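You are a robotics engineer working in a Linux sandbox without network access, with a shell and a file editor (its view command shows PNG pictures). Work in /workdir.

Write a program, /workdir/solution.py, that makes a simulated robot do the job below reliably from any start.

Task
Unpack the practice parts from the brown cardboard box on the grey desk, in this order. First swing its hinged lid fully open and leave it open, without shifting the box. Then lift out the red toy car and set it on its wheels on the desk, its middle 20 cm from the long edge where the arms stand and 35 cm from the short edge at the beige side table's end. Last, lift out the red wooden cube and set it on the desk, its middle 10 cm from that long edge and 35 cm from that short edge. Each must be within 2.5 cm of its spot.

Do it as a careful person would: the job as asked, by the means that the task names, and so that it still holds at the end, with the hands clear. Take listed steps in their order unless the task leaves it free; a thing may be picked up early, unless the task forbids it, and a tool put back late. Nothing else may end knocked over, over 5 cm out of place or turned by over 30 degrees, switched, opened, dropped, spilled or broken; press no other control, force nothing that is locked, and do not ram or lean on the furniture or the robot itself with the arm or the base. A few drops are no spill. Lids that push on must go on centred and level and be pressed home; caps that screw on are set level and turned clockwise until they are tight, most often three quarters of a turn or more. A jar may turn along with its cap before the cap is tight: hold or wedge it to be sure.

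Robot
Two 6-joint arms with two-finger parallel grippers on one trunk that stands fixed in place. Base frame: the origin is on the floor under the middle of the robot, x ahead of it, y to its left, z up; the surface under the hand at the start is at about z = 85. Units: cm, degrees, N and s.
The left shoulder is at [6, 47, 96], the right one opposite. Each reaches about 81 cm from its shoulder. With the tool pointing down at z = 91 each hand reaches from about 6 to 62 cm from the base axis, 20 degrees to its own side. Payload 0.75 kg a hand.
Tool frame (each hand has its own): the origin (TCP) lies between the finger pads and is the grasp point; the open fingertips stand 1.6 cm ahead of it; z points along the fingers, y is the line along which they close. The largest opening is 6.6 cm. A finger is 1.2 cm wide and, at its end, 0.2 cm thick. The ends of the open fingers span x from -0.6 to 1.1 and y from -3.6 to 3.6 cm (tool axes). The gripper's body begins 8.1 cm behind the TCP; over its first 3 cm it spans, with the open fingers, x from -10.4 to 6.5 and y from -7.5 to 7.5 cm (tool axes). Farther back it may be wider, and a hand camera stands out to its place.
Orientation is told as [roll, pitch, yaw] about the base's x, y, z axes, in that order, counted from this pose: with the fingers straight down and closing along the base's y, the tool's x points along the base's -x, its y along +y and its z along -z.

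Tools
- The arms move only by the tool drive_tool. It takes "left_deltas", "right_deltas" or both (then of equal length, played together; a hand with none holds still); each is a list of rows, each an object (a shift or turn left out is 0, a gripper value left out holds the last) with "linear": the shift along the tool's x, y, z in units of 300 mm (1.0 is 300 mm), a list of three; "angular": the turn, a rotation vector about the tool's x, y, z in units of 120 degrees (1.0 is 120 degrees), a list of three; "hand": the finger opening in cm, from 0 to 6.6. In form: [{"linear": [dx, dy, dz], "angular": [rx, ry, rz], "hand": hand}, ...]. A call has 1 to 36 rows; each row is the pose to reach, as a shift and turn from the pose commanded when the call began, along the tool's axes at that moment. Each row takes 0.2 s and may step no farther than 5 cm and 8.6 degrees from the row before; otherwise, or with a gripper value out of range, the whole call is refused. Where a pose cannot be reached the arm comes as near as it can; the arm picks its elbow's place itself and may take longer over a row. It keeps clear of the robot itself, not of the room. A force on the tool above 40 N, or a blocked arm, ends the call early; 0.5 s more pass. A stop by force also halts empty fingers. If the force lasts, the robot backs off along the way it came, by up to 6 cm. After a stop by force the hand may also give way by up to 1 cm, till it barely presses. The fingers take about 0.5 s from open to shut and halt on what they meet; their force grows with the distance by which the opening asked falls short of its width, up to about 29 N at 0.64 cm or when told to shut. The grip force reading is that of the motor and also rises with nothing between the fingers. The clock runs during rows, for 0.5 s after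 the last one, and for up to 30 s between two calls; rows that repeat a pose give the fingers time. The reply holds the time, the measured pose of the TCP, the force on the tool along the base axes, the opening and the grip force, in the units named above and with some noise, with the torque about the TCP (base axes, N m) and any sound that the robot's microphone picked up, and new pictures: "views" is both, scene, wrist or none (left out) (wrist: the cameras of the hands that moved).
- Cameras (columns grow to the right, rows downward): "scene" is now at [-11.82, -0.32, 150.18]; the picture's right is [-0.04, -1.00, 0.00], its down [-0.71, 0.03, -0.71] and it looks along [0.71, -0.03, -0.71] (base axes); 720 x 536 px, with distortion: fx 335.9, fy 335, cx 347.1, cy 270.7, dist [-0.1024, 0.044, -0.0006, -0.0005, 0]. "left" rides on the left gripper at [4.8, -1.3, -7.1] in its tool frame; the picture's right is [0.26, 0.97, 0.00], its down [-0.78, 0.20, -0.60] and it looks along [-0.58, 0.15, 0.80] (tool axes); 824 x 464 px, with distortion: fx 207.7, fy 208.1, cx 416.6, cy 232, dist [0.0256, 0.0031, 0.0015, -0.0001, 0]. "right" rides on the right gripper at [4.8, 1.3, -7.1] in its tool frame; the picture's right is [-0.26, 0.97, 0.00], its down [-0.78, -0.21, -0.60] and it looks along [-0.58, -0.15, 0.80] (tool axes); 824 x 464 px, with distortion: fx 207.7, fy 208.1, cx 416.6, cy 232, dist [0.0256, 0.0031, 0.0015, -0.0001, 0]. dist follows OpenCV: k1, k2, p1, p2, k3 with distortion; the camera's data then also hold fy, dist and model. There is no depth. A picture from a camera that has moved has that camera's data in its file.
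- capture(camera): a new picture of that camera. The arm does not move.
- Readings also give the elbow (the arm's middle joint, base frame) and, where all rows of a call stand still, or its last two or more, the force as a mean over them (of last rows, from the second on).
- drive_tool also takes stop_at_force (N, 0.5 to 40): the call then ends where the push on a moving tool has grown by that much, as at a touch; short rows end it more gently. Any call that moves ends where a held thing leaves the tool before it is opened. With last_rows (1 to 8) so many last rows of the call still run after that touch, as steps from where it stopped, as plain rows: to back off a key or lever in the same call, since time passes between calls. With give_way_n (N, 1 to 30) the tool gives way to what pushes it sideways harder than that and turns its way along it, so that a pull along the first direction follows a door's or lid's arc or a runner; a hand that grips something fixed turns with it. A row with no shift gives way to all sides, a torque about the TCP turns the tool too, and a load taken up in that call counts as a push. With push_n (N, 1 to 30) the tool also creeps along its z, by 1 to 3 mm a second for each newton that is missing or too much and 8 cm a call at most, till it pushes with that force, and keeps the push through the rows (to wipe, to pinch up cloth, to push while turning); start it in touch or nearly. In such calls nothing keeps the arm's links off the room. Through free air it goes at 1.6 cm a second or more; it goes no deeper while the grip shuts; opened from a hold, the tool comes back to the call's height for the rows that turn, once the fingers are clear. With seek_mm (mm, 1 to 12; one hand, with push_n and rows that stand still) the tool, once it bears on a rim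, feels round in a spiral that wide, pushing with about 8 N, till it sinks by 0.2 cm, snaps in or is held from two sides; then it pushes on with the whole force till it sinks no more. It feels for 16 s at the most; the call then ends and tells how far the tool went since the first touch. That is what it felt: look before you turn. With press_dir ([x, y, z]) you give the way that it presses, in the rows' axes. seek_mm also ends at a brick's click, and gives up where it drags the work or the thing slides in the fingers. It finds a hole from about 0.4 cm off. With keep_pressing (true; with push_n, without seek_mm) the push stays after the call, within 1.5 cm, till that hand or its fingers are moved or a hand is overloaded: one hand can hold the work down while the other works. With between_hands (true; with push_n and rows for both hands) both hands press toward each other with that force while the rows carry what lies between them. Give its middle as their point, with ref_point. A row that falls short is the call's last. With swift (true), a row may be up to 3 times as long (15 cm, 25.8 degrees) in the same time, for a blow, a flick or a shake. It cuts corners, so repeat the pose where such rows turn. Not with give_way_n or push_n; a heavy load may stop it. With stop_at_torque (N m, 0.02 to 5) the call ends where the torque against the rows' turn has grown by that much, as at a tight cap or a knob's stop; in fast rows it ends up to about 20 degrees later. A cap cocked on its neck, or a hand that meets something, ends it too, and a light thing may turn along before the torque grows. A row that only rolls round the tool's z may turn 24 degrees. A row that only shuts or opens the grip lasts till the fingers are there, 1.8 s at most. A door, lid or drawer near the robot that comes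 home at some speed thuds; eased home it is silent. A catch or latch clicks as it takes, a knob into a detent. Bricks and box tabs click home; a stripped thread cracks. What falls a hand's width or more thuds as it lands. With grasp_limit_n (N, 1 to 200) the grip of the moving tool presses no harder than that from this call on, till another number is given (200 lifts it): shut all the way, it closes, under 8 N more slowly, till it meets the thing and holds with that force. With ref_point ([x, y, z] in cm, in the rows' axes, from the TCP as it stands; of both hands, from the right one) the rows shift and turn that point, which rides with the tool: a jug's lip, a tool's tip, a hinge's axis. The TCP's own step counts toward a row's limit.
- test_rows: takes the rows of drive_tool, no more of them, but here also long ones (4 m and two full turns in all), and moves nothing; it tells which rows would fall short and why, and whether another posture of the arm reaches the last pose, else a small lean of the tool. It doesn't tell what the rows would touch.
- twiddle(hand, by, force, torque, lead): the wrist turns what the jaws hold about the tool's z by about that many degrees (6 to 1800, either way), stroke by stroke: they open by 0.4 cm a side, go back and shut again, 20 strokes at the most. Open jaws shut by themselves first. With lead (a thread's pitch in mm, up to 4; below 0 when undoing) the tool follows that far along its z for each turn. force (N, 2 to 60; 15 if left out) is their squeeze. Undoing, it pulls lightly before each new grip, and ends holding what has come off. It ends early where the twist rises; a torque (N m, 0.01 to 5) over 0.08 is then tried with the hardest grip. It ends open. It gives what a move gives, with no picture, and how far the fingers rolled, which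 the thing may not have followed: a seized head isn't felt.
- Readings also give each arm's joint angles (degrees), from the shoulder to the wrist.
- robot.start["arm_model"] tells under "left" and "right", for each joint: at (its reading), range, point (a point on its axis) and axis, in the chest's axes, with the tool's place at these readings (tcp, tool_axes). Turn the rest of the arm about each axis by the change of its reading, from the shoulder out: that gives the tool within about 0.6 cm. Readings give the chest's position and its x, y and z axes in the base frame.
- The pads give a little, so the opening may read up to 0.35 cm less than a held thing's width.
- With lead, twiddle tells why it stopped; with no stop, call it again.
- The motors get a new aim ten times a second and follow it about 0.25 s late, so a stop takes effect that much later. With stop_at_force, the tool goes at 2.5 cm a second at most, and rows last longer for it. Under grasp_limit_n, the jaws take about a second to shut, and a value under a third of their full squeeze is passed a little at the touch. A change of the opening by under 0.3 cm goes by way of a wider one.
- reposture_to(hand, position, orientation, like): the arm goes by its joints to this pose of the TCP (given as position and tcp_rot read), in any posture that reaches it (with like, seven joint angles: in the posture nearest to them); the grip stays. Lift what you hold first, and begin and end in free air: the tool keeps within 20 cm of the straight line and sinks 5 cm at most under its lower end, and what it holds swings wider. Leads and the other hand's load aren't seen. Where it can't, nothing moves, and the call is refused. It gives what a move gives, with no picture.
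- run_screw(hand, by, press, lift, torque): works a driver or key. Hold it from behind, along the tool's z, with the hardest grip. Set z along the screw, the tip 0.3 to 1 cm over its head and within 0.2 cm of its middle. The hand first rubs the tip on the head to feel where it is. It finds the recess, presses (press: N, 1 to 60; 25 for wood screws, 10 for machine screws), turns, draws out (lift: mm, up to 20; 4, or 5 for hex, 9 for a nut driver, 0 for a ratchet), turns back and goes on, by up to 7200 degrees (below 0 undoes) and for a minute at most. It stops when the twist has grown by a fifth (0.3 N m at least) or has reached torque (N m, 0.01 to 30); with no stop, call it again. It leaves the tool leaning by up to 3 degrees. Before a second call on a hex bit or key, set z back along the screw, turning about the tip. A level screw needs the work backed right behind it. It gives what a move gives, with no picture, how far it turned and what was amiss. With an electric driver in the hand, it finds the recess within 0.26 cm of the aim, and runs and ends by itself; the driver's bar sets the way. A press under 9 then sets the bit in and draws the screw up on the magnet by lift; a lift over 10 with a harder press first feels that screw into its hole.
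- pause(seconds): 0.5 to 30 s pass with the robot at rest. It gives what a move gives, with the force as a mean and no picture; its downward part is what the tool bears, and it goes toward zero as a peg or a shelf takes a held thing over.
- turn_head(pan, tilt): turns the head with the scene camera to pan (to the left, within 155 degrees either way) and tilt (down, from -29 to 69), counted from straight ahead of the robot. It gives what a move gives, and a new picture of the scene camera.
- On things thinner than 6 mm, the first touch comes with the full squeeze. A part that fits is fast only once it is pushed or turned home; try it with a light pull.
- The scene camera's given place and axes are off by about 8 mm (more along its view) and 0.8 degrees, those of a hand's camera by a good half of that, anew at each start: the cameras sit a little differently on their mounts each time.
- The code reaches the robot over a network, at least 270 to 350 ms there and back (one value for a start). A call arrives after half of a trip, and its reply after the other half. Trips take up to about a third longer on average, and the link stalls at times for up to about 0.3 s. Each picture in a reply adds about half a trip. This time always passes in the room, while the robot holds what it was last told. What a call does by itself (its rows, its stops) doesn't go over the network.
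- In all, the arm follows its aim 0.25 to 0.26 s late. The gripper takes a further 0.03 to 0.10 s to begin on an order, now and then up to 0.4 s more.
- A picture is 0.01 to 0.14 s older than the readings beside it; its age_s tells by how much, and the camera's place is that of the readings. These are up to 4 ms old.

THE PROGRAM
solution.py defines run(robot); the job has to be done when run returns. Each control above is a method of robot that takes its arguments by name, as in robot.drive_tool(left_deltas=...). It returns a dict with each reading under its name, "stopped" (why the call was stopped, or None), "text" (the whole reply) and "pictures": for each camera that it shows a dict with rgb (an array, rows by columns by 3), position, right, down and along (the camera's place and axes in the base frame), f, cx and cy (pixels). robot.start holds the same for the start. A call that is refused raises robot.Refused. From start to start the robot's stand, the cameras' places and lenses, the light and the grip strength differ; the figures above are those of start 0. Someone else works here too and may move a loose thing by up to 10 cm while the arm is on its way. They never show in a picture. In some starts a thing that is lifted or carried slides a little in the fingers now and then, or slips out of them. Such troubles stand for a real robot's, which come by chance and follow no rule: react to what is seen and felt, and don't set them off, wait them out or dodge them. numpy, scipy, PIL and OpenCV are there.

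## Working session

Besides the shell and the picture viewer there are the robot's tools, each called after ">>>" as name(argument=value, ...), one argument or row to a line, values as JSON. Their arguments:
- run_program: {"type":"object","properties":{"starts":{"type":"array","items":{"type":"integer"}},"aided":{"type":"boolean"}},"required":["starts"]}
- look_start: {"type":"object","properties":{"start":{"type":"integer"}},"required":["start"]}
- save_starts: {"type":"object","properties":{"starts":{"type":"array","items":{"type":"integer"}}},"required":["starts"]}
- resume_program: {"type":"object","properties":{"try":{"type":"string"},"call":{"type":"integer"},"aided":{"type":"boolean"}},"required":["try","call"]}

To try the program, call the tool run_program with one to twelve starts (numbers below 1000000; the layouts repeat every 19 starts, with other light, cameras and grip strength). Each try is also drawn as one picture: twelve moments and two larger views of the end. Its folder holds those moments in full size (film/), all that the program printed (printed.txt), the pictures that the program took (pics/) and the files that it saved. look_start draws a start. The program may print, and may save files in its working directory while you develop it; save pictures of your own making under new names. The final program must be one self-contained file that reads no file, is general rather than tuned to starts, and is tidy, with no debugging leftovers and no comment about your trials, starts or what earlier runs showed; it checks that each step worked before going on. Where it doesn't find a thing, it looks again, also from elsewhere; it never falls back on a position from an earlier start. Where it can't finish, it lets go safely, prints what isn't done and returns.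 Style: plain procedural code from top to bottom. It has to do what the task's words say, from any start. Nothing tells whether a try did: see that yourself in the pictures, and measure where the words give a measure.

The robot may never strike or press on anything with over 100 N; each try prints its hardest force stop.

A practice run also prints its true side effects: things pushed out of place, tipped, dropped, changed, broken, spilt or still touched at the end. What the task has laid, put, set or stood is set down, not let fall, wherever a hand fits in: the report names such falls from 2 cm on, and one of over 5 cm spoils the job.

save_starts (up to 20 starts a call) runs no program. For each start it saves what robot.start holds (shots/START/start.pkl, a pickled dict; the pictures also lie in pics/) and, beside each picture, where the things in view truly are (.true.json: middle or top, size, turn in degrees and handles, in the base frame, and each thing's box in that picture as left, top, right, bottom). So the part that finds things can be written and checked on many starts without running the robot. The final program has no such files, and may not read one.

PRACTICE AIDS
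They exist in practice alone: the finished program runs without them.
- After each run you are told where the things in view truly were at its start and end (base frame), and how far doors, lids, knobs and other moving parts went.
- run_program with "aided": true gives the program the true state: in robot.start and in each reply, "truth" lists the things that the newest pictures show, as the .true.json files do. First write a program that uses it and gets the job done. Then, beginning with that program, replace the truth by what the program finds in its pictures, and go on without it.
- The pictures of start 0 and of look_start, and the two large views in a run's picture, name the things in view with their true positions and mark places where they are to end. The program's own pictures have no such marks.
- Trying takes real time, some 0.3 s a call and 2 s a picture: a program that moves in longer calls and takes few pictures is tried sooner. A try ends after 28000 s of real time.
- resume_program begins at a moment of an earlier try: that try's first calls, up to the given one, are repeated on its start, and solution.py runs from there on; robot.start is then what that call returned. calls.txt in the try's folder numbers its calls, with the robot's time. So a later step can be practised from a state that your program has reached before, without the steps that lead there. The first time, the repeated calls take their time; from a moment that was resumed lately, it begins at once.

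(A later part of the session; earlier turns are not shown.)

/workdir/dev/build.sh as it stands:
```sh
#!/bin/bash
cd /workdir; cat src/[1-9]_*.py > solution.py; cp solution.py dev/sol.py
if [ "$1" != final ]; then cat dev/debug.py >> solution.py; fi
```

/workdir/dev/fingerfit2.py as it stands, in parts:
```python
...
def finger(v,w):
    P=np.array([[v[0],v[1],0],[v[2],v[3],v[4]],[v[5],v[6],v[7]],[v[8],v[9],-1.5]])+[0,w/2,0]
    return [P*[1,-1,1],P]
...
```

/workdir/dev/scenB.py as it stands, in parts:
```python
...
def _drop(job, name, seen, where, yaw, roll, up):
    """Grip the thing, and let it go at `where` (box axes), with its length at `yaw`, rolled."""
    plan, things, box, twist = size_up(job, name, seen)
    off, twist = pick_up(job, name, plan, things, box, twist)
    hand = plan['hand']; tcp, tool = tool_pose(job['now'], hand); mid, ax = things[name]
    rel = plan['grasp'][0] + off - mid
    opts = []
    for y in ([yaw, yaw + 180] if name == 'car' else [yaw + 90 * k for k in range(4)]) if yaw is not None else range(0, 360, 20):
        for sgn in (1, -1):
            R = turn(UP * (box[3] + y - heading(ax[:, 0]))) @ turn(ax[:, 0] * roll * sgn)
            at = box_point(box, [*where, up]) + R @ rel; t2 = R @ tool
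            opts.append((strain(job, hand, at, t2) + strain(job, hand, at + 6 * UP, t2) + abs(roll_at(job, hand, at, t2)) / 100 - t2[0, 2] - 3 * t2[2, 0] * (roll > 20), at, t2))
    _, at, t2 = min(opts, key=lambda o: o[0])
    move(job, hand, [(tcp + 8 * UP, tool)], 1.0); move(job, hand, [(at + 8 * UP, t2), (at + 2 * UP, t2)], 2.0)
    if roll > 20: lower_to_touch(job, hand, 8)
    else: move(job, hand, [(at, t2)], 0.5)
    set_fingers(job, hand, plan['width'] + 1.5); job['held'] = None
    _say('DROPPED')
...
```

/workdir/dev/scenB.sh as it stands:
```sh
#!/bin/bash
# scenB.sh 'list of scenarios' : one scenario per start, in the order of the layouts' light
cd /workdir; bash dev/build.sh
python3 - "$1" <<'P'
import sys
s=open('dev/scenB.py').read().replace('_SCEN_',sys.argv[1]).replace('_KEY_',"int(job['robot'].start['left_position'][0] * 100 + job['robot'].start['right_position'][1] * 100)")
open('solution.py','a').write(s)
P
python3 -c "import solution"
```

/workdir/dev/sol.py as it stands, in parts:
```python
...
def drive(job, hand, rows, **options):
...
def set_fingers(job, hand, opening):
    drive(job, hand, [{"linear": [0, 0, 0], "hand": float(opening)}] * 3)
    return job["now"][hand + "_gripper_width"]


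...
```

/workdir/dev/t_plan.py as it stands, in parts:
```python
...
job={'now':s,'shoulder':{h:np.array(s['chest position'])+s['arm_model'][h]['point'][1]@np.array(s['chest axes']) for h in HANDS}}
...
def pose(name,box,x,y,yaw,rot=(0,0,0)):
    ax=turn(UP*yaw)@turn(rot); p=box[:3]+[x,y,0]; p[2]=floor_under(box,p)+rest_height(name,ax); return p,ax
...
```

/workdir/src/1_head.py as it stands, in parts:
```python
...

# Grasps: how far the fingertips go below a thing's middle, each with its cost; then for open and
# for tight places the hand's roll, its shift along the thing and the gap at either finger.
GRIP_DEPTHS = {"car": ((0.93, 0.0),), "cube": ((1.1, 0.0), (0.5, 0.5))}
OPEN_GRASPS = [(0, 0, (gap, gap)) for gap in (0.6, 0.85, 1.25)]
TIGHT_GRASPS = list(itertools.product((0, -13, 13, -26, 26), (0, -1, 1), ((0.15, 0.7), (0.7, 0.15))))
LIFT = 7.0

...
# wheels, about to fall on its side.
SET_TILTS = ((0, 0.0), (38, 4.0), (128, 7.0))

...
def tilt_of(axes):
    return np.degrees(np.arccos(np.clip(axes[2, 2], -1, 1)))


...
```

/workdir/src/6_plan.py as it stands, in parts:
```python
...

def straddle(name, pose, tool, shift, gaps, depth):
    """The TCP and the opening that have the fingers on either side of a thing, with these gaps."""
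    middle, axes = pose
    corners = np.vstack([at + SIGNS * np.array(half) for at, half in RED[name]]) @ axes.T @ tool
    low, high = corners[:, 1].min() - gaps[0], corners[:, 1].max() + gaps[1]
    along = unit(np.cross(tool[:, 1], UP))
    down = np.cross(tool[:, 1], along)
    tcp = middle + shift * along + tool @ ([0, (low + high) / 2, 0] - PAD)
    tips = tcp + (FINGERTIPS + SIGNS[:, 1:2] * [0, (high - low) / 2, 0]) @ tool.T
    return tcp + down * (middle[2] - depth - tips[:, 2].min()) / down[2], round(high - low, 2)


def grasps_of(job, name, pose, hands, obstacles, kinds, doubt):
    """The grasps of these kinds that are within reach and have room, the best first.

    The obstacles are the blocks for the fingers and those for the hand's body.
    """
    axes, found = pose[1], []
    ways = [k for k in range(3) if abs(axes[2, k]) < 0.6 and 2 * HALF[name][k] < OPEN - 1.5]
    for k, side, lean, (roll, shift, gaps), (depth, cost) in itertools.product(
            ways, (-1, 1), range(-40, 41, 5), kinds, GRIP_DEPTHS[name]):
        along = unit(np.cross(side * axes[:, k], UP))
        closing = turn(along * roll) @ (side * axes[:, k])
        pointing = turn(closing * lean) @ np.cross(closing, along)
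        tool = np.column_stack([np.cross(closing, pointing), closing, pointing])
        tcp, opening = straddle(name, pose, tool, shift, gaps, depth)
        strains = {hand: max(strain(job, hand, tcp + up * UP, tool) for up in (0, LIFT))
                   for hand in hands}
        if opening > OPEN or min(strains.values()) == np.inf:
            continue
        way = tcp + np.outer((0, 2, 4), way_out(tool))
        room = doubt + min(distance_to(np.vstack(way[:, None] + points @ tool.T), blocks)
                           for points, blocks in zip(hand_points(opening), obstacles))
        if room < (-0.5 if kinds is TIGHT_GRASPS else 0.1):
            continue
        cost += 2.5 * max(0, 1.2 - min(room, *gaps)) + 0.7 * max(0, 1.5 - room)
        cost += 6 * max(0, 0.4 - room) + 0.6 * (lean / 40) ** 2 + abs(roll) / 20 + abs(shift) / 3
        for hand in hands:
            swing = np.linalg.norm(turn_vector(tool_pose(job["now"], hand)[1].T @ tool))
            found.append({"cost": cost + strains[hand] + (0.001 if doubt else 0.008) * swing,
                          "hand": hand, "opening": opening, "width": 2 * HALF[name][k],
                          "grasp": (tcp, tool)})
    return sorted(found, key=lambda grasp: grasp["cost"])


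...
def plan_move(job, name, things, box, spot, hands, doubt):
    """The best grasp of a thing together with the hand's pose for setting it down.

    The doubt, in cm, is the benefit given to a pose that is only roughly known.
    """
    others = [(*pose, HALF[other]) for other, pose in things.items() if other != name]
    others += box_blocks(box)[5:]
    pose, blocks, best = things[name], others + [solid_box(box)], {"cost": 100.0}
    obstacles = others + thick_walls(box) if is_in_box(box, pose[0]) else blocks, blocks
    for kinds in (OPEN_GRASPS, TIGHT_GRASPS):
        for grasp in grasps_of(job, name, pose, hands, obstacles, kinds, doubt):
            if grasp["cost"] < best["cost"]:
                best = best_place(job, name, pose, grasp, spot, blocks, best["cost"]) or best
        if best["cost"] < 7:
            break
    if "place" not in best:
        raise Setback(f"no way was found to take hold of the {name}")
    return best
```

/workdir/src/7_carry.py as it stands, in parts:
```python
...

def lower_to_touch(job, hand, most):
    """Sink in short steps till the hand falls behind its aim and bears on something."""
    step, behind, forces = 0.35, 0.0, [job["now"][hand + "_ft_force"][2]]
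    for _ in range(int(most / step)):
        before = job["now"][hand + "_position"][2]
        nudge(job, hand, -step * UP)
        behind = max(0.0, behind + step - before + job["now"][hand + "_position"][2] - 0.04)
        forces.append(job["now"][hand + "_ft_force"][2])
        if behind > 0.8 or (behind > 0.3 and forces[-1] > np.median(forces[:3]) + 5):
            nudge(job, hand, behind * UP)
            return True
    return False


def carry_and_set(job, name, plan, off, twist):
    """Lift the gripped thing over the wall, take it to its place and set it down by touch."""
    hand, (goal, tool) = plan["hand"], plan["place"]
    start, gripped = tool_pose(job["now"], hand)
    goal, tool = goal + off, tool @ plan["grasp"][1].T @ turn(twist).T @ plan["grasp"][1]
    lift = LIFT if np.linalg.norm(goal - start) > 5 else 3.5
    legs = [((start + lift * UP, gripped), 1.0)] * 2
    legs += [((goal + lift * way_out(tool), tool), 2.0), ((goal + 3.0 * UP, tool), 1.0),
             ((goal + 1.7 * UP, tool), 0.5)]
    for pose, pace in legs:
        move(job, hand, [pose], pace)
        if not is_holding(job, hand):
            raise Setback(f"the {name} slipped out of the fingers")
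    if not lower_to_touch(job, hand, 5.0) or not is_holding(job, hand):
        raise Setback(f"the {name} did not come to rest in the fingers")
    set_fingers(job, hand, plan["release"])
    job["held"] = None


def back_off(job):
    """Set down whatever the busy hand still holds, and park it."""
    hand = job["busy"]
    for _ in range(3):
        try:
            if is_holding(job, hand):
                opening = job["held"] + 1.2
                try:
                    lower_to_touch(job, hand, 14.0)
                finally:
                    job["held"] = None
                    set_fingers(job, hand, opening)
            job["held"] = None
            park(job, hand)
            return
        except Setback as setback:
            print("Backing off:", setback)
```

```bash
cd /workdir; grep -E "^drive #(2[6-9]|3[0-3]) " runs/022_start2/out.txt | sed -E 's/^drive //; s/ L1[0-9.]+//; s/ cube.*//; s/, /,/g' | cut -c1-170
python3 - <<'E'
def sub(f,a,b):
    s=open(f).read(); assert s.count(a)==1,(f,a,s.count(a)); open(f,'w').write(s.replace(a,b))
sub('src/1_head.py','''# Grasps: how far the fingertips go below a thing's middle, each with its cost; then for open and
# for tight places the hand's roll, its shift along the thing and the gap at either finger.
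GRIP_DEPTHS = {"car": ((0.93, 0.0),), "cube": ((1.1, 0.0), (0.5, 0.5))}
OPEN_GRASPS = [(0, 0, (gap, gap)) for gap in (0.6, 0.85, 1.25)]
TIGHT_GRASPS = list(itertools.product((0, -13, 13, -26, 26), (0, -1, 1), ((0.15, 0.7), (0.7, 0.15))))
''','''# Grasps, first for open and then for tight places: how far the fingertips go below the thing's
# middle, the hand's roll, its shift along the thing, and the gap at either finger.
EVEN_GAPS, UNEVEN_GAPS = ((0.6, 0.6), (0.85, 0.85), (1.25, 1.25)), ((0.1, 0.7), (0.7, 0.1))
GRASPS = {"car": (([0.93], [0], [0], EVEN_GAPS),
                  ([0.93], [0, -13, 13, -26, 26], [0, -1, 1], UNEVEN_GAPS)),
          "cube": (([1.1, 0.5], [0], [0], EVEN_GAPS),
                   ([0.5, -0.1, -0.6], [0], [0, -0.6, 0.6], UNEVEN_GAPS))}
''')
sub('src/1_head.py','SET_TILTS = ((0, 0.0), (38, 4.0), (128, 7.0))','SET_TILTS = ((0, 0.0), (38, 4.0), (126, 7.0))')
sub('src/6_plan.py','''def grasps_of(job, name, pose, hands, obstacles, kinds, doubt):
    """The grasps of these kinds that are within reach and have room, the best first.

    The obstacles are the blocks for the fingers and those for the hand's body.
    """''','''def grasps_of(job, name, pose, hands, obstacles, tight, doubt):
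    """The open or the tight grasps that are within reach and have room, the best first.

    The obstacles are the blocks for the fingers and those for the hand's body. A car on its roof
    is gripped less deep, so that it touches the desk before the fingers do when it is turned.
    """''')
sub('src/6_plan.py','''    for k, side, lean, (roll, shift, gaps), (depth, cost) in itertools.product(
            ways, (-1, 1), range(-40, 41, 5), kinds, GRIP_DEPTHS[name]):''','''    for k, side, lean, depth, roll, shift, gaps in itertools.product(
            ways, (-1, 1), range(-40, 41, 5), *GRASPS[name][tight]):''')
sub('src/6_plan.py','''straddle(name, pose, tool, shift, gaps, depth)
        strains''','''straddle(name, pose, tool, shift, gaps, depth - 0.6 * (tilt_of(axes) > 150))
        strains''')
sub('src/6_plan.py','if room < (-0.5 if kinds is TIGHT_GRASPS else 0.1):','if room < (-0.8 if tight else 0.1):')
sub('src/6_plan.py','''        cost += 2.5 * max(0, 1.2 - min(room, *gaps)) + 0.7 * max(0, 1.5 - room)
        cost += 6 * max(0, 0.4 - room) + 0.6 * (lean / 40) ** 2 + abs(roll) / 20 + abs(shift) / 3
''','''        cost = 2.5 * max(0, 1.2 - min(room, *gaps)) + 0.7 * max(0, 1.5 - room)
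        cost += 6 * max(0, 0.4 - room) + max(0, 0.93 - depth) * (1 + 2 * (depth < 0))
        cost += 0.6 * (lean / 40) ** 2 + abs(roll) / 20 + abs(shift) / 3
''')
sub('src/6_plan.py','''    for kinds in (OPEN_GRASPS, TIGHT_GRASPS):
        for grasp in grasps_of(job, name, pose, hands, obstacles, kinds, doubt):''','''    for tight in (False, True):
        for grasp in grasps_of(job, name, pose, hands, obstacles, tight, doubt):''')
sub('src/7_carry.py','''def lower_to_touch(''','''def let_go(job, hand, opening):
    """Open the fingers gently."""
    widths = np.arange(job["now"][hand + "_gripper_width"] + 0.35, opening - 0.3, 0.35)
    drive(job, hand, [{"linear": [0, 0, 0], "hand": float(width)}
                      for width in (*widths, opening, opening)])
    job["held"] = None


def lower_to_touch(''')
sub('src/7_carry.py','''    set_fingers(job, hand, plan["release"])
    job["held"] = None
''','''    let_go(job, hand, plan["release"])
''')
sub('src/7_carry.py','''                opening = job["held"] + 1.2
                try:
                    lower_to_touch(job, hand, 14.0)
                finally:
                    job["held"] = None
                    set_fingers(job, hand, opening)
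''','''                try:
                    lower_to_touch(job, hand, 14.0)
                finally:
                    let_go(job, hand, job["held"] + 1.2)
''')
E
bash dev/build.sh; cat dev/t_plan.py
```

```text
#26 t86.1 r n3 [35.93,8.48,87.11] [-3.1,-26.4,94.5] F[-14.3,-24.3,0.3] w4.0  car[36.2,8.8,87.0]/-90.0/0
#27 t87.3 r n2 [36.09,9.03,87.32] [-3.9,-27.9,94.4] F[-7.1,-12.5,3.2] w4.0  car[36.2,8.8,87.0]/-90.0/0
#28 t88.9 r n3 [36.11,9.1,87.31] [-4.0,-27.9,94.4] F[-5.0,-10.0,2.5] w2.81  car[36.4,8.8,87.0]/-90.0/0
#29 t91.5 r n9 [35.94,8.9,91.84] [-2.2,-25.5,93.6] F[-0.1,-2.0,-9.3] w2.81  car[36.0,8.6,91.5]/-89.0/3
#30 t93.4 r n26 [36.47,9.09,95.81] [6.0,-19.2,66.9] F[-8.9,-16.5,-1.9] w2.81  car[36.2,8.9,96.2]/-110.0/13
#31 t96.5 r n1 [36.26,8.84,92.25] [9.3,-17.2,49.2] F[13.6,24.8,4.7] w2.81  car[35.8,8.6,91.6]/-127.0/19
#32 t97.6 r n1 [36.22,8.8,91.87] [9.2,-17.1,49.2] F[8.2,14.2,1.4] w2.81  car[35.8,8.6,91.2]/-127.0/19
#33 t98.6 r n1 [36.27,8.85,91.66] [9.3,-17.3,49.2] F[13.7,21.8,4.2] w2.81  car[35.8,8.6,91.1]/-127.0/19
import pickle,time,sys
from sol import *
from multiprocessing import Pool
np.set_printoptions(precision=2,suppress=True,linewidth=200)
s=pickle.load(open('/workdir/shots/0/start.pkl','rb'))
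job={'now':s,'shoulder':{h:np.array(s['chest position'])+s['arm_model'][h]['point'][1]@np.array(s['chest axes']) for h in HANDS}}
def show(a):
    tag,name,things,box,b0=a
    spot=b0[:3]+({'car':[5.5,-25,0],'cube':[-4.5,-25,0]}[name]); t=time.process_time()
    try: p=plan_move(job,name,things,box,spot,HANDS,0.0)
    except Setback as e: return f"{tag} {name} NONE {time.process_time()-t:.0f}s"
    g,pl=p['grasp'],p['place']; blocks=thick_walls(box) if is_in_box(box,things[name][0]) else [solid_box(box)]
    ax=pl[1]@g[1].T@things[name][1]; mid=pl[0]+pl[1]@g[1].T@(things[name][0]-g[0])
    return f"{tag} {name} {p['hand'][0]} c{p['cost']:.1f} o{p['opening']:.1f} z{g[0][2]:.1f} dir{g[1][:,2].round(1)} roll{np.degrees(np.arcsin(g[1][2,1])):.0f} room{distance_to(g[0]+hand_points(p['opening'])[0]@g[1].T,blocks):.2f} | {(mid-spot)[:2].round()} tilt{tilt_of(ax):.0f} {time.process_time()-t:.0f}s".replace('  ',' ')
def pose(name,box,x,y,yaw,rot=(0,0,0)):
    ax=turn(UP*yaw)@turn(rot); p=box[:3]+[x,y,0]; p[2]=floor_under(box,p)+rest_height(name,ax); return p,ax
if __name__=='__main__':
  C=[]
  for c in ((40.5,15),(35.5,10),(35.5,15))[int(sys.argv[1]):int(sys.argv[2])]:
    b0=np.r_[c,85,0,150.]; box=b0+[.4,0,0,0,0]
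    for x,y,yaw,rot in ((0,-6,-90,(0,0,0)),(1.5,-6,-90,(0,0,0)),(-2.2,-6,-90,(0,0,0)),(3.05,-6,-90,(0,0,0)),(-3.05,-6,-90,(0,0,0)),(1,-6,-60,(0,0,0)),(0,-6,-10,(0,0,0)),(0,-10.1,-90,(0,0,0)),(0,-6,-90,(90,0,0)),(0,-6,-90,(115,0,0)),(0,-6,-90,(180,0,0)),(0,-12,-90,(0,-28,0)),(0,-17.5,90,(0,-28,0)),(5,-25,-50,(115,0,0)),(5,-25,-50,(180,0,0))):
        T={'car':pose('car',box,x,y,yaw,rot),'cube':pose('cube',box,0,7,0)}; C.append(((x,y,yaw,max(rot,key=abs)),'car',T,box,b0))
    for x,y,yaw in ((0,7,0),(-2.85,7,0),(2.85,7,0),(-2.56,7.8,10),(-2.05,7,45),(2.05,7,45),(2.2,7,25),(0,12.45,0),(2.4,12,0),(-7.3,0,0),(-8.1,0,45),(0,-17,10)):
        T={'car':pose('car',box,5.1,-25,-90),'cube':pose('cube',box,x,y,yaw)}; C.append(((x,y,yaw),'cube',T,box,b0))
  print(*Pool(2).map(show,C),sep='\n')
```

```bash
cd /workdir/dev; cat > t_plan2.py <<'E'
from t_plan import *
if __name__=='__main__':
  C=[]
  for c in ((40.5,15),(35.5,10)):
    b0=np.r_[c,85,0,150.]; box=b0+[.4,0,0,0,0]
    for x,y,yaw in ((0,7,0),(-2.5,11,0),(-2.5,11.6,0),(-2.5,12.1,0),(-2.85,12.45,0),(2.5,11.5,0),(2.85,12.45,0),(-1.7,12.4,0),(-1,12.4,0),(2.2,11.9,20),(-2.05,7,45),(-2.05,11.6,45),(-2.6,-12,0)):
        T={'car':pose('car',box,5.1,-25,-90),'cube':pose('cube',box,x,y,yaw)}; C.append(((x,y,yaw),'cube',T,box,b0))
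    for x,y,yaw,rot in ((0,-6,-90,(0,0,0)),(3.05,-6,-90,(0,0,0)),(-3.05,-6,-90,(0,0,0)),(5,-25,-50,(180,0,0)),(0,-6,-90,(180,0,0))):
        T={'car':pose('car',box,x,y,yaw,rot),'cube':pose('cube',box,0,7,0)}; C.append(((x,y,yaw,max(rot,key=abs)),'car',T,box,b0))
  print(*Pool(2).map(show,C),sep='\n')
E
OMP_NUM_THREADS=1 python3 t_plan2.py
```

```text
(0, 7, 0) cube l c1.3 o6.4 z88.7 dir[ 0.5 0. -0.9] roll0 room1.46 | [0. 0.] tilt0 1s
(-2.5, 11, 0) cube l c10.2 o4.7 z88.7 dir[ 0.5 0. -0.9] roll0 room-0.25 | [0. 0.] tilt0 4s
(-2.5, 11.6, 0) cube l c13.9 o4.7 z88.7 dir[ 0.5 0. -0.9] roll0 room-0.65 | [0. 0.] tilt0 5s
(-2.5, 12.1, 0) cube l c17.1 o4.7 z89.8 dir[ 0.5 0. -0.9] roll0 room-0.55 | [0. 0.] tilt0 6s
(-2.85, 12.45, 0) cube l c18.5 o4.7 z89.8 dir[ 0.5 0. -0.9] roll0 room-0.70 | [0. 0.] tilt0 4s
(2.5, 11.5, 0) cube l c13.0 o4.7 z88.7 dir[ 0.5 0. -0.9] roll0 room-0.55 | [0. 0.] tilt0 4s
(2.85, 12.45, 0) cube l c18.5 o4.7 z89.8 dir[ 0.5 0. -0.9] roll0 room-0.70 | [0. 0.] tilt0 4s
(-1.7, 12.4, 0) cube l c11.9 o4.7 z88.7 dir[ 0. -0.4 -0.9] roll0 room-0.35 | [0. 0.] tilt0 5s
(-1, 12.4, 0) cube l c8.7 o4.7 z88.7 dir[ 0. -0.5 -0.9] roll0 room-0.02 | [0. 0.] tilt0 4s
(2.2, 11.9, 20) cube l c10.8 o4.7 z88.7 dir[ 0.6 0.2 -0.8] roll0 room-0.27 | [0. 0.] tilt0 3s
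(-2.05, 7, 45) cube l c5.8 o4.7 z88.7 dir[-0.4 -0.4 -0.9] roll0 room0.51 | [0. 0.] tilt0 2s
(-2.05, 11.6, 45) cube l c8.1 o4.7 z88.4 dir[-0.3 0.3 -0.9] roll0 room0.18 | [0. 0.] tilt0 2s
(-2.6, -12, 0) cube l c16.1 o4.7 z89.8 dir[ 0.6 0. -0.8] roll0 room-0.45 | [0. 0.] tilt0 3s
(0, -6, -90, 0) car r c5.8 o4.0 z87.7 dir[-0.  0.6 -0.8] roll0 room0.38 | [0. 0.] tilt0 1s
(3.05, -6, -90, 0) car r c10.9 o4.1 z88.5 dir[ 0.4 0.4 -0.8] roll-26 room-0.06 | [0. 0.] tilt0 2s
(-3.05, -6, -90, 0) car l c13.9 o4.1 z88.5 dir[-0.4 -0.4 -0.8] roll-26 room-0.06 | [0. 0.] tilt0 2s
(5, -25, -50, 180) car r c9.2 o5.3 z87.6 dir[-0.1 0.1 -1. ] roll-0 room6.43 | [0. 0.] tilt126 2s
(0, -6, -90, 180) car l c11.0 o4.5 z88.1 dir[-0. -0.1 -1. ] roll-0 room0.75 | [0. 0.] tilt126 2s
(0, 7, 0) cube l c2.3 o6.4 z88.7 dir[ 0.5 0. -0.9] roll0 room1.46 | [0. 0.] tilt0 2s
(-2.5, 11, 0) cube l c11.0 o4.7 z88.7 dir[ 0.5 0. -0.9] roll0 room-0.25 | [0. 0.] tilt0 6s
(-2.5, 11.6, 0) cube l c14.2 o4.7 z88.7 dir[ 0.6 0. -0.8] roll0 room-0.65 | [0. 0.] tilt0 6s
(-2.5, 12.1, 0) cube l c17.3 o4.7 z89.8 dir[ 0.6 0. -0.8] roll0 room-0.55 | [0. 0.] tilt0 8s
(-2.85, 12.45, 0) cube l c18.8 o4.7 z89.8 dir[ 0.6 0. -0.8] roll0 room-0.70 | [0. 0.] tilt0 4s
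(2.5, 11.5, 0) cube l c13.7 o4.7 z88.7 dir[ 0.5 0. -0.9] roll0 room-0.55 | [0. 0.] tilt0 6s
(2.85, 12.45, 0) cube l c18.8 o4.7 z89.8 dir[ 0.6 0. -0.8] roll0 room-0.70 | [0. 0.] tilt0 4s
(-1.7, 12.4, 0) cube l c13.2 o4.7 z89.8 dir[ 0. -0.5 -0.9] roll0 room0.01 | [0. 0.] tilt0 6s
(-1, 12.4, 0) cube l c9.9 o4.7 z89.8 dir[ 0. -0.6 -0.8] roll0 room0.39 | [0. 0.] tilt0 6s
(2.2, 11.9, 20) cube l c11.2 o4.7 z88.7 dir[ 0.6 0.2 -0.8] roll0 room-0.27 | [0. 0.] tilt0 3s
(-2.05, 7, 45) cube l c6.5 o4.7 z88.7 dir[-0.4 -0.4 -0.9] roll0 room0.51 | [0. 0.] tilt0 3s
(-2.05, 11.6, 45) cube l c10.7 o4.7 z88.3 dir[-0.4 0.4 -0.8] roll0 room-0.02 | [0. 0.] tilt0 3s
(-2.6, -12, 0) cube r c13.4 o4.7 z88.5 dir[ 0. 0. -1.] roll0 room-0.65 | [0. 0.] tilt0 2s
(0, -6, -90, 0) car r c3.5 o4.0 z87.7 dir[-0.  0.4 -0.9] roll0 room0.50 | [0. 0.] tilt0 1s
(3.05, -6, -90, 0) car r c8.9 o4.1 z88.4 dir[ 0.4 0.2 -0.9] roll-26 room0.02 | [0. 0.] tilt0 2s
(-3.05, -6, -90, 0) car r c10.4 o4.1 z88.5 dir[-0.4 0.5 -0.8] roll26 room-0.12 | [0. 0.] tilt0 3s
(5, -25, -50, 180) car r c8.3 o5.3 z87.6 dir[-0.1 0.1 -1. ] roll-0 room6.43 | [0. 0.] tilt126 2s
(0, -6, -90, 180) car r c12.5 o3.6 z88.2 dir[-0.  0.3 -1. ] roll0 room0.77 | [0. 0.] tilt126 2s
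```

```bash
cd /workdir; sed -i 's/move(job, hand, \[(tcp + 8 \* UP, tool)\], 1.0); move/move(job, hand, [(tcp + 8 * UP, tool)], 1.0); opts.sort(key=lambda o: o[0] + (roll < 20) * np.linalg.norm(turn_vector(tool.T @ o[2])) \/ 10); _, at, t2 = opts[0]; move/' dev/scenB.py; bash dev/scenB.sh "[[('car',(1,-27),None,72,3)], [('car',(-2.9,-5),90,0,6.2),('cube',(-2.4,12),0,0,7.0)], [('car',(2.9,-5),90,0,6.2),('cube',(2.4,12),0,0,7.0)], [('car',(-2.6,-2),90,0,6.2),('cube',(-2.2,11.6),0,0,7.0)], [('car',(1,-27),None,72,3)], [('cube',(-2.4,12),0,0,7.0)]]"; echo ok
```

```text
ok
```

>>> run_program(
  starts=[5,9,17,4,10,8,0],
  aided=true,
)

```text
start 5: the program ran to its end; ended at 254 s after 95 calls; force stops 0; side effects: none; picture: runs/023_start5/film.png
truly, at the start (base frame, cm): mailer box lid middle [34.4, 15.0, 89.3], turned to -0.0 degrees (shut 0.0, open 150.0); grey desk front strip top [33.5, 25.0, 85.0], turned -90.0 degrees; cardboard mailer box middle [35.5, 15.0, 87.2], turned -90.0 degrees; pendant reset key middle [60.2, 6.6, 89.7], slid to -0.0 (shut 0.0, open 0.2)
truly, at the end (base frame, cm): mailer box lid middle [46.8, 15.8, 93.1], turned to 150.0 degrees (shut 0.0, open 150.0); toy car middle [41.6, -9.8, 86.6], turned -90.0 degrees; grey desk front strip top [33.5, 25.0, 85.0], turned -90.0 degrees; wooden cube middle [31.3, -10.3, 87.0], turned -147.0 degrees; cardboard mailer box middle [36.3, 15.6, 87.2], turned -89.0 degrees; toy car wheel middle [41.6, -12.4, 85.7], turned to -444.2 degrees (shut 0.0, open 360.0); toy car wheel middle [41.6, -7.1, 85.7], turned to -777.7 degrees (shut 0.0, open 360.0); board eraser middle [56.0, 66.5, 86.5], turned -6.0 degrees
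truly, parts that move: mailer box lid turns from 0 (shut) to 150 (open) degrees: -0 at the start, -0 to 150 on the way, 150 at the end; pendant reset key slides from 0 (shut) to 2 (open) mm: -0 at the start, -0 to -0 on the way, -0 at the end; toy car wheel turns from 0 (shut) to 360 (open) degrees: 1.3 at the start, -1.5 to 1.3 on the way, -0.5 at the end; pendant teach switch turns from 0 (shut) to 70 (open) degrees: 0 at the start, 0 to 0 on the way, 0 at the end; emergency stop button slides from 0 (shut) to 4 (open) mm: 0 at the start, 0 to 0 on the way, 0 at the end; laptop space bar slides from 0 (shut) to 2 (open) mm: -0 at the start, -0 to -0 on the way, -0 at the end; toy car wheel turns from 0 (shut) to 360 (open) degrees: -0.5 at the start, -0.5 to -0.5 on the way, -0.5 at the end; toy car wheel turns from 0 (shut) to 360 (open) degrees: 0.4 at the start, 0.4 to 0.4 on the way, 0.4 at the end
scenario 0 [('car', (1, -27), None, 72, 3)]
Once more: the car has moved
Done: the lid is open, and the car and the cube are on their spots.

start 9: the program ran to its end; ended at 405 s after 133 calls; force stops 0; side effects: none; picture: runs/023_start9/film.png
truly, at the start (base frame, cm): mailer box lid middle [39.4, 15.0, 89.3], turned to -0.0 degrees (shut 0.0, open 150.0); grey desk front strip top [38.5, 25.0, 85.0], turned -90.0 degrees; cardboard mailer box middle [40.5, 15.0, 87.2], turned -90.0 degrees; pendant reset key middle [65.2, 6.6, 89.7], slid to -0.0 (shut 0.0, open 0.2)
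truly, at the end (base frame, cm): mailer box lid middle [51.5, 15.0, 93.1], turned to 150.0 degrees (shut 0.0, open 150.0); toy car middle [42.4, -10.4, 86.6], turned -104.0 degrees; grey desk front strip top [38.5, 25.0, 85.0], turned -90.0 degrees; wooden cube middle [41.0, 21.9, 87.4], turned -89.0 degrees; toy car wheel middle [41.7, -13.0, 85.7], turned to 701.8 degrees (shut 0.0, open 360.0); cardboard mailer box middle [41.1, 14.9, 87.2], turned -89.0 degrees; toy car wheel middle [43.0, -7.9, 85.7], turned to 98.8 degrees (shut 0.0, open 360.0)
truly, parts that move: mailer box lid turns from 0 (shut) to 150 (open) degrees: -0 at the start, -0 to 150 on the way, 150 at the end; pendant reset key slides from 0 (shut) to 2 (open) mm: -0 at the start, -0 to -0 on the way, -0 at the end; toy car wheel turns from 0 (shut) to 360 (open) degrees: 0.1 at the start, -2 to 0.1 on the way, -2 at the end; pendant teach switch turns from 0 (shut) to 70 (open) degrees: 0 at the start, 0 to 0 on the way, 0 at the end; emergency stop button slides from 0 (shut) to 4 (open) mm: 0 at the start, 0 to 0 on the way, 0 at the end; laptop space bar slides from 0 (shut) to 2 (open) mm: -0 at the start, -0 to -0 on the way, -0 at the end; toy car wheel turns from 0 (shut) to 360 (open) degrees: -2 at the start, -2 to -2 on the way, -2 at the end; toy car wheel turns from 0 (shut) to 360 (open) degrees: -1.9 at the start, -1.9 to -1.9 on the way, -1.9 at the end
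scenario 4 [('car', (1, -27), None, 72, 3)]
Once more: the car slipped out of the fingers
Backing off: the right arm was stopped: stopped in row 1 (right hand): the held thing left the tool; the commanded pose is now the measured one
Once more: the right arm was stopped: stopped in row 8 (right hand): the held thing left the tool; the commanded pose is now the measured one
Once more: the right arm was stopped: stopped in row 2 (right hand): the held thing left the tool; the commanded pose is now the measured one
Once more: the right arm was stopped: stopped in row 8 (right hand): the held thing left the tool; the commanded pose is now the measured one
Once more: the car is not where it was
Not done: car, cube (too many attempts with the car failed).

start 17: the program ran to its end; ended at 414 s after 124 calls; force stops 0; side effects: mailer was pushed out of place; picture: runs/023_start17/film.png
truly, at the start (base frame, cm): mailer box lid middle [34.4, 15.0, 89.3], turned to -0.0 degrees (shut 0.0, open 150.0); grey desk front strip top [33.5, 25.0, 85.0], turned -90.0 degrees; cardboard mailer box middle [35.5, 15.0, 87.2], turned -90.0 degrees; pendant reset key middle [60.2, 6.6, 89.7], slid to -0.0 (shut 0.0, open 0.2); teach pendant middle [64.9, 8.7, 88.1], turned -89.0 degrees
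truly, at the end (base frame, cm): mailer box lid middle [42.6, 12.4, 93.1], turned to 150.0 degrees (shut 0.0, open 150.0); toy car middle [40.9, -8.7, 86.6], turned -126.0 degrees; grey desk front strip top [33.5, 25.0, 85.0], turned -90.0 degrees; wooden cube middle [31.7, -10.9, 87.0], turned -85.0 degrees; toy car wheel middle [39.3, -10.9, 85.7], turned to -80.8 degrees (shut 0.0, open 360.0); cardboard mailer box middle [32.9, 8.7, 87.2], turned -69.0 degrees; board eraser middle [56.0, 66.5, 86.5], turned -6.0 degrees
truly, parts that move: mailer box lid turns from 0 (shut) to 150 (open) degrees: -0 at the start, -0 to 150 on the way, 150 at the end; pendant reset key slides from 0 (shut) to 2 (open) mm: -0 at the start, -0 to -0 on the way, -0 at the end; toy car wheel turns from 0 (shut) to 360 (open) degrees: 0.7 at the start, -215.3 to 0.7 on the way, -80.8 at the end; pendant teach switch turns from 0 (shut) to 70 (open) degrees: 0 at the start, 0 to 0 on the way, 0 at the end; emergency stop button slides from 0 (shut) to 4 (open) mm: 0 at the start, 0 to 0 on the way, 0 at the end; laptop space bar slides from 0 (shut) to 2 (open) mm: -0 at the start, -0 to -0 on the way, -0 at the end; toy car wheel turns from 0 (shut) to 360 (open) degrees: -1.1 at the start, -1.1 to -1.1 on the way, -1.1 at the end; toy car wheel turns from 0 (shut) to 360 (open) degrees: -0.6 at the start, -0.6 to -0.6 on the way, -0.6 at the end
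scenario 1 [('car', (-2.9, -5), 90, 0, 6.2), ('cube', (-2.4, 12), 0, 0, 7.0)]
Once more: the right arm was stopped: stopped in row 8 (right hand): the held thing left the tool; the commanded pose is now the measured one
Once more: the fingers did not close squarely on the car
Done: the lid is open, and the car and the cube are on their spots.

start 4: the program ran to its end; ended at 368 s after 115 calls; force stops 0; side effects: none; picture: runs/023_start4/film.png
truly, at the start (base frame, cm): mailer box lid middle [34.4, 10.0, 89.3], turned to -0.0 degrees (shut 0.0, open 150.0); grey desk front strip top [33.5, 20.0, 85.0], turned -90.0 degrees; cardboard mailer box middle [35.5, 10.0, 87.2], turned -90.0 degrees; pendant reset key middle [60.2, 1.6, 89.7], slid to -0.0 (shut 0.0, open 0.2); teach pendant middle [64.9, 3.7, 88.1], turned -89.0 degrees
truly, at the end (base frame, cm): mailer box lid middle [46.3, 10.2, 93.1], turned to 150.0 degrees (shut 0.0, open 150.0); toy car middle [41.9, -15.4, 86.6], turned -90.0 degrees; grey desk front strip top [33.5, 20.0, 85.0], turned -90.0 degrees; wooden cube middle [31.3, -15.9, 87.0], turned -149.0 degrees; toy car wheel middle [41.8, -18.0, 85.7], turned to -11.0 degrees (shut 0.0, open 360.0); toy car wheel middle [41.9, -12.7, 85.7], turned to -14.4 degrees (shut 0.0, open 360.0); cardboard mailer box middle [35.9, 10.0, 87.2], turned -89.0 degrees; board eraser middle [56.0, 61.5, 86.5], turned -6.0 degrees
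truly, parts that move: mailer box lid turns from 0 (shut) to 150 (open) degrees: -0 at the start, -0 to 150 on the way, 150 at the end; pendant reset key slides from 0 (shut) to 2 (open) mm: -0 at the start, -0 to -0 on the way, -0 at the end; toy car wheel turns from 0 (shut) to 360 (open) degrees: 2.3 at the start, -1 to 2.3 on the way, -0.9 at the end; pendant teach switch turns from 0 (shut) to 70 (open) degrees: 0 at the start, 0 to 0 on the way, 0 at the end; emergency stop button slides from 0 (shut) to 4 (open) mm: 0 at the start, 0 to 0 on the way, 0 at the end; toy car wheel turns from 0 (shut) to 360 (open) degrees: -0.3 at the start, -0.3 to -0.3 on the way, -0.3 at the end; toy car wheel turns from 0 (shut) to 360 (open) degrees: -0.9 at the start, -0.9 to -0.9 on the way, -0.9 at the end; toy car wheel turns from 0 (shut) to 360 (open) degrees: -4.5 at the start, -4.5 to -4.5 on the way, -4.5 at the end
scenario 1 [('car', (-2.9, -5), 90, 0, 6.2), ('cube', (-2.4, 12), 0, 0, 7.0)]
Once more: the left arm was stopped: stopped in row 1 (left hand): the held thing left the tool; the commanded pose is now the measured one
Once more: the cube has moved
Done: the lid is open, and the car and the cube are on their spots.

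start 10: the program ran to its end; ended at 504 s after 132 calls; force stops 0; side effects: mailer was pushed out of place; picture: runs/023_start10/film.png
truly, at the start (base frame, cm): mailer box lid middle [34.4, 10.0, 89.3], turned to -0.0 degrees (shut 0.0, open 150.0); grey desk front strip top [33.5, 20.0, 85.0], turned -90.0 degrees; cardboard mailer box middle [35.5, 10.0, 87.2], turned -90.0 degrees; pendant reset key middle [60.2, 1.6, 89.7], slid to -0.0 (shut 0.0, open 0.2); teach pendant middle [64.9, 3.7, 88.1], turned -89.0 degrees
truly, at the end (base frame, cm): mailer box lid middle [53.1, 8.4, 93.1], turned to 150.0 degrees (shut 0.0, open 150.0); toy car middle [40.7, -14.6, 86.6], turned -105.0 degrees; grey desk front strip top [33.5, 20.0, 85.0], turned -90.0 degrees; wooden cube middle [50.0, 22.7, 87.4], turned -109.0 degrees; toy car wheel middle [40.1, -17.2, 85.7], turned to 11.9 degrees (shut 0.0, open 360.0); toy car wheel middle [41.4, -12.1, 85.7], turned to 6.5 degrees (shut 0.0, open 360.0); cardboard mailer box middle [43.2, 11.8, 87.2], turned -109.0 degrees; board eraser middle [56.0, 61.5, 86.5], turned -6.0 degrees
truly, parts that move: mailer box lid turns from 0 (shut) to 150 (open) degrees: -0 at the start, -0 to 150 on the way, 150 at the end; pendant reset key slides from 0 (shut) to 2 (open) mm: -0 at the start, -0 to -0 on the way, -0 at the end; toy car wheel turns from 0 (shut) to 360 (open) degrees: 2.3 at the start, -5.4 to 2.3 on the way, -5.4 at the end; pendant teach switch turns from 0 (shut) to 70 (open) degrees: 0 at the start, 0 to 0 on the way, 0 at the end; emergency stop button slides from 0 (shut) to 4 (open) mm: 0 at the start, 0 to 0 on the way, 0 at the end; laptop space bar slides from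 0 (shut) to 2 (open) mm: -0 at the start, -0 to -0 on the way, -0 at the end; toy car wheel turns from 0 (shut) to 360 (open) degrees: -0.6 at the start, -0.6 to -0.6 on the way, -0.6 at the end; toy car wheel turns from 0 (shut) to 360 (open) degrees: -0.3 at the start, -0.3 to -0.3 on the way, -0.3 at the end
scenario 2 [('car', (2.9, -5), 90, 0, 6.2), ('cube', (2.4, 12), 0, 0, 7.0)]
Once more: the fingers did not close squarely on the cube
Once more: the fingers did not close squarely on the cube
Once more: the fingers did not close squarely on the cube
Once more: the fingers did not close squarely on the cube
Once more: the cube has moved
Once more: the fingers did not close squarely on the cube
Once more: the cube is not where it was
Not done: cube (too many attempts with the cube failed).

start 8: the program ran to its end; ended at 525 s after 120 calls; force stops 0; side effects: toy car was let fall 2 cm into its place; picture: runs/023_start8/film.png
truly, at the start (base frame, cm): mailer box lid middle [34.4, 15.0, 89.3], turned to -0.0 degrees (shut 0.0, open 150.0); grey desk front strip top [33.5, 25.0, 85.0], turned -90.0 degrees; cardboard mailer box middle [35.5, 15.0, 87.2], turned -90.0 degrees; pendant reset key middle [60.2, 6.6, 89.7], slid to -0.0 (shut 0.0, open 0.2); teach pendant middle [64.9, 8.7, 88.1], turned -89.0 degrees
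truly, at the end (base frame, cm): mailer box lid middle [47.2, 15.3, 93.1], turned to 150.0 degrees (shut 0.0, open 150.0); toy car middle [33.8, 12.6, 87.0], turned -78.0 degrees; grey desk front strip top [33.5, 25.0, 85.0], turned -90.0 degrees; wooden cube middle [37.5, 16.7, 87.4], turned -82.0 degrees; toy car wheel middle [34.0, 15.4, 87.3], turned to -8.4 degrees (shut 0.0, open 360.0); cardboard mailer box middle [36.8, 15.0, 87.2], turned -88.0 degrees; toy car wheel middle [35.1, 10.2, 87.3], turned to 11.9 degrees (shut 0.0, open 360.0); board eraser middle [56.0, 66.5, 86.5], turned -6.0 degrees
truly, parts that move: mailer box lid turns from 0 (shut) to 150 (open) degrees: -0 at the start, -0 to 150 on the way, 150 at the end; pendant reset key slides from 0 (shut) to 2 (open) mm: -0 at the start, -0 to -0 on the way, -0 at the end; toy car wheel turns from 0 (shut) to 360 (open) degrees: 3.2 at the start, 1 to 3.8 on the way, 1 at the end; pendant teach switch turns from 0 (shut) to 70 (open) degrees: 0 at the start, 0 to 0 on the way, 0 at the end; emergency stop button slides from 0 (shut) to 4 (open) mm: 0 at the start, 0 to 0 on the way, 0 at the end; laptop space bar slides from 0 (shut) to 2 (open) mm: -0 at the start, -0 to -0 on the way, -0 at the end; toy car wheel turns from 0 (shut) to 360 (open) degrees: 3.7 at the start, 3.7 to 3.7 on the way, 3.7 at the end; toy car wheel turns from 0 (shut) to 360 (open) degrees: 4.2 at the start, 4.2 to 4.2 on the way, 4.2 at the end
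scenario 3 [('car', (-2.6, -2), 90, 0, 6.2), ('cube', (-2.2, 11.6), 0, 0, 7.0)]
Once more: the flap slipped off the finger
Once more: the car is not where it was
Backing off: the left arm fell short of its aim
Backing off: the left arm fell short of its aim
Backing off: the left arm fell short of its aim
Once more: the car is not where it was
Backing off: the left arm fell short of its aim
Backing off: the left arm fell short of its aim
Backing off: the left arm fell short of its aim
Once more: the car is not where it was
Once more: the car slipped out of the fingers
Backing off: the left arm was stopped: stopped in row 1 (left hand): the held thing left the tool; the commanded pose is now the measured one
Once more: the fingers did not close squarely on the car
Not done: car, cube (too many attempts with the car failed).

start 0: the program ran to its end; ended at 324 s after 121 calls; force stops 0; side effects: none; picture: runs/023_start0/film.png
truly, at the start (base frame, cm): mailer box lid middle [39.4, 15.0, 89.3], turned to -0.0 degrees (shut 0.0, open 150.0); grey desk front strip top [38.5, 25.0, 85.0], turned -90.0 degrees; cardboard mailer box middle [40.5, 15.0, 87.2], turned -90.0 degrees; pendant reset key middle [65.2, 6.6, 89.7], slid to -0.0 (shut 0.0, open 0.2)
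truly, at the end (base frame, cm): mailer box lid middle [50.8, 15.9, 93.1], turned to 150.0 degrees (shut 0.0, open 150.0); toy car middle [46.7, -10.4, 86.6], turned -91.0 degrees; grey desk front strip top [38.5, 25.0, 85.0], turned -90.0 degrees; wooden cube middle [35.9, -10.4, 87.0], turned 25.0 degrees; cardboard mailer box middle [40.3, 15.7, 87.2], turned -88.0 degrees; toy car wheel middle [46.7, -13.1, 85.7], turned to 10.3 degrees (shut 0.0, open 360.0)
truly, parts that move: mailer box lid turns from 0 (shut) to 150 (open) degrees: -0 at the start, -0 to 150 on the way, 150 at the end; pendant reset key slides from 0 (shut) to 2 (open) mm: -0 at the start, -0 to -0 on the way, -0 at the end; toy car wheel turns from 0 (shut) to 360 (open) degrees: 0.5 at the start, 0.5 to 0.5 on the way, 0.5 at the end; toy car wheel turns from 0 (shut) to 360 (open) degrees: 0.6 at the start, 0.6 to 0.6 on the way, 0.6 at the end; toy car wheel turns from 0 (shut) to 360 (open) degrees: 2.4 at the start, -0.1 to 10.3 on the way, 10.3 at the end; pendant teach switch turns from 0 (shut) to 70 (open) degrees: 0 at the start, 0 to 0 on the way, 0 at the end; emergency stop button slides from 0 (shut) to 4 (open) mm: 0 at the start, 0 to 0 on the way, 0 at the end; laptop space bar slides from 0 (shut) to 2 (open) mm: -0 at the start, -0 to -0 on the way, -0 at the end
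scenario 5 [('cube', (-2.4, 12), 0, 0, 7.0)]
Once more: the box is not where it was
Done: the lid is open, and the car and the cube are on their spots.
```

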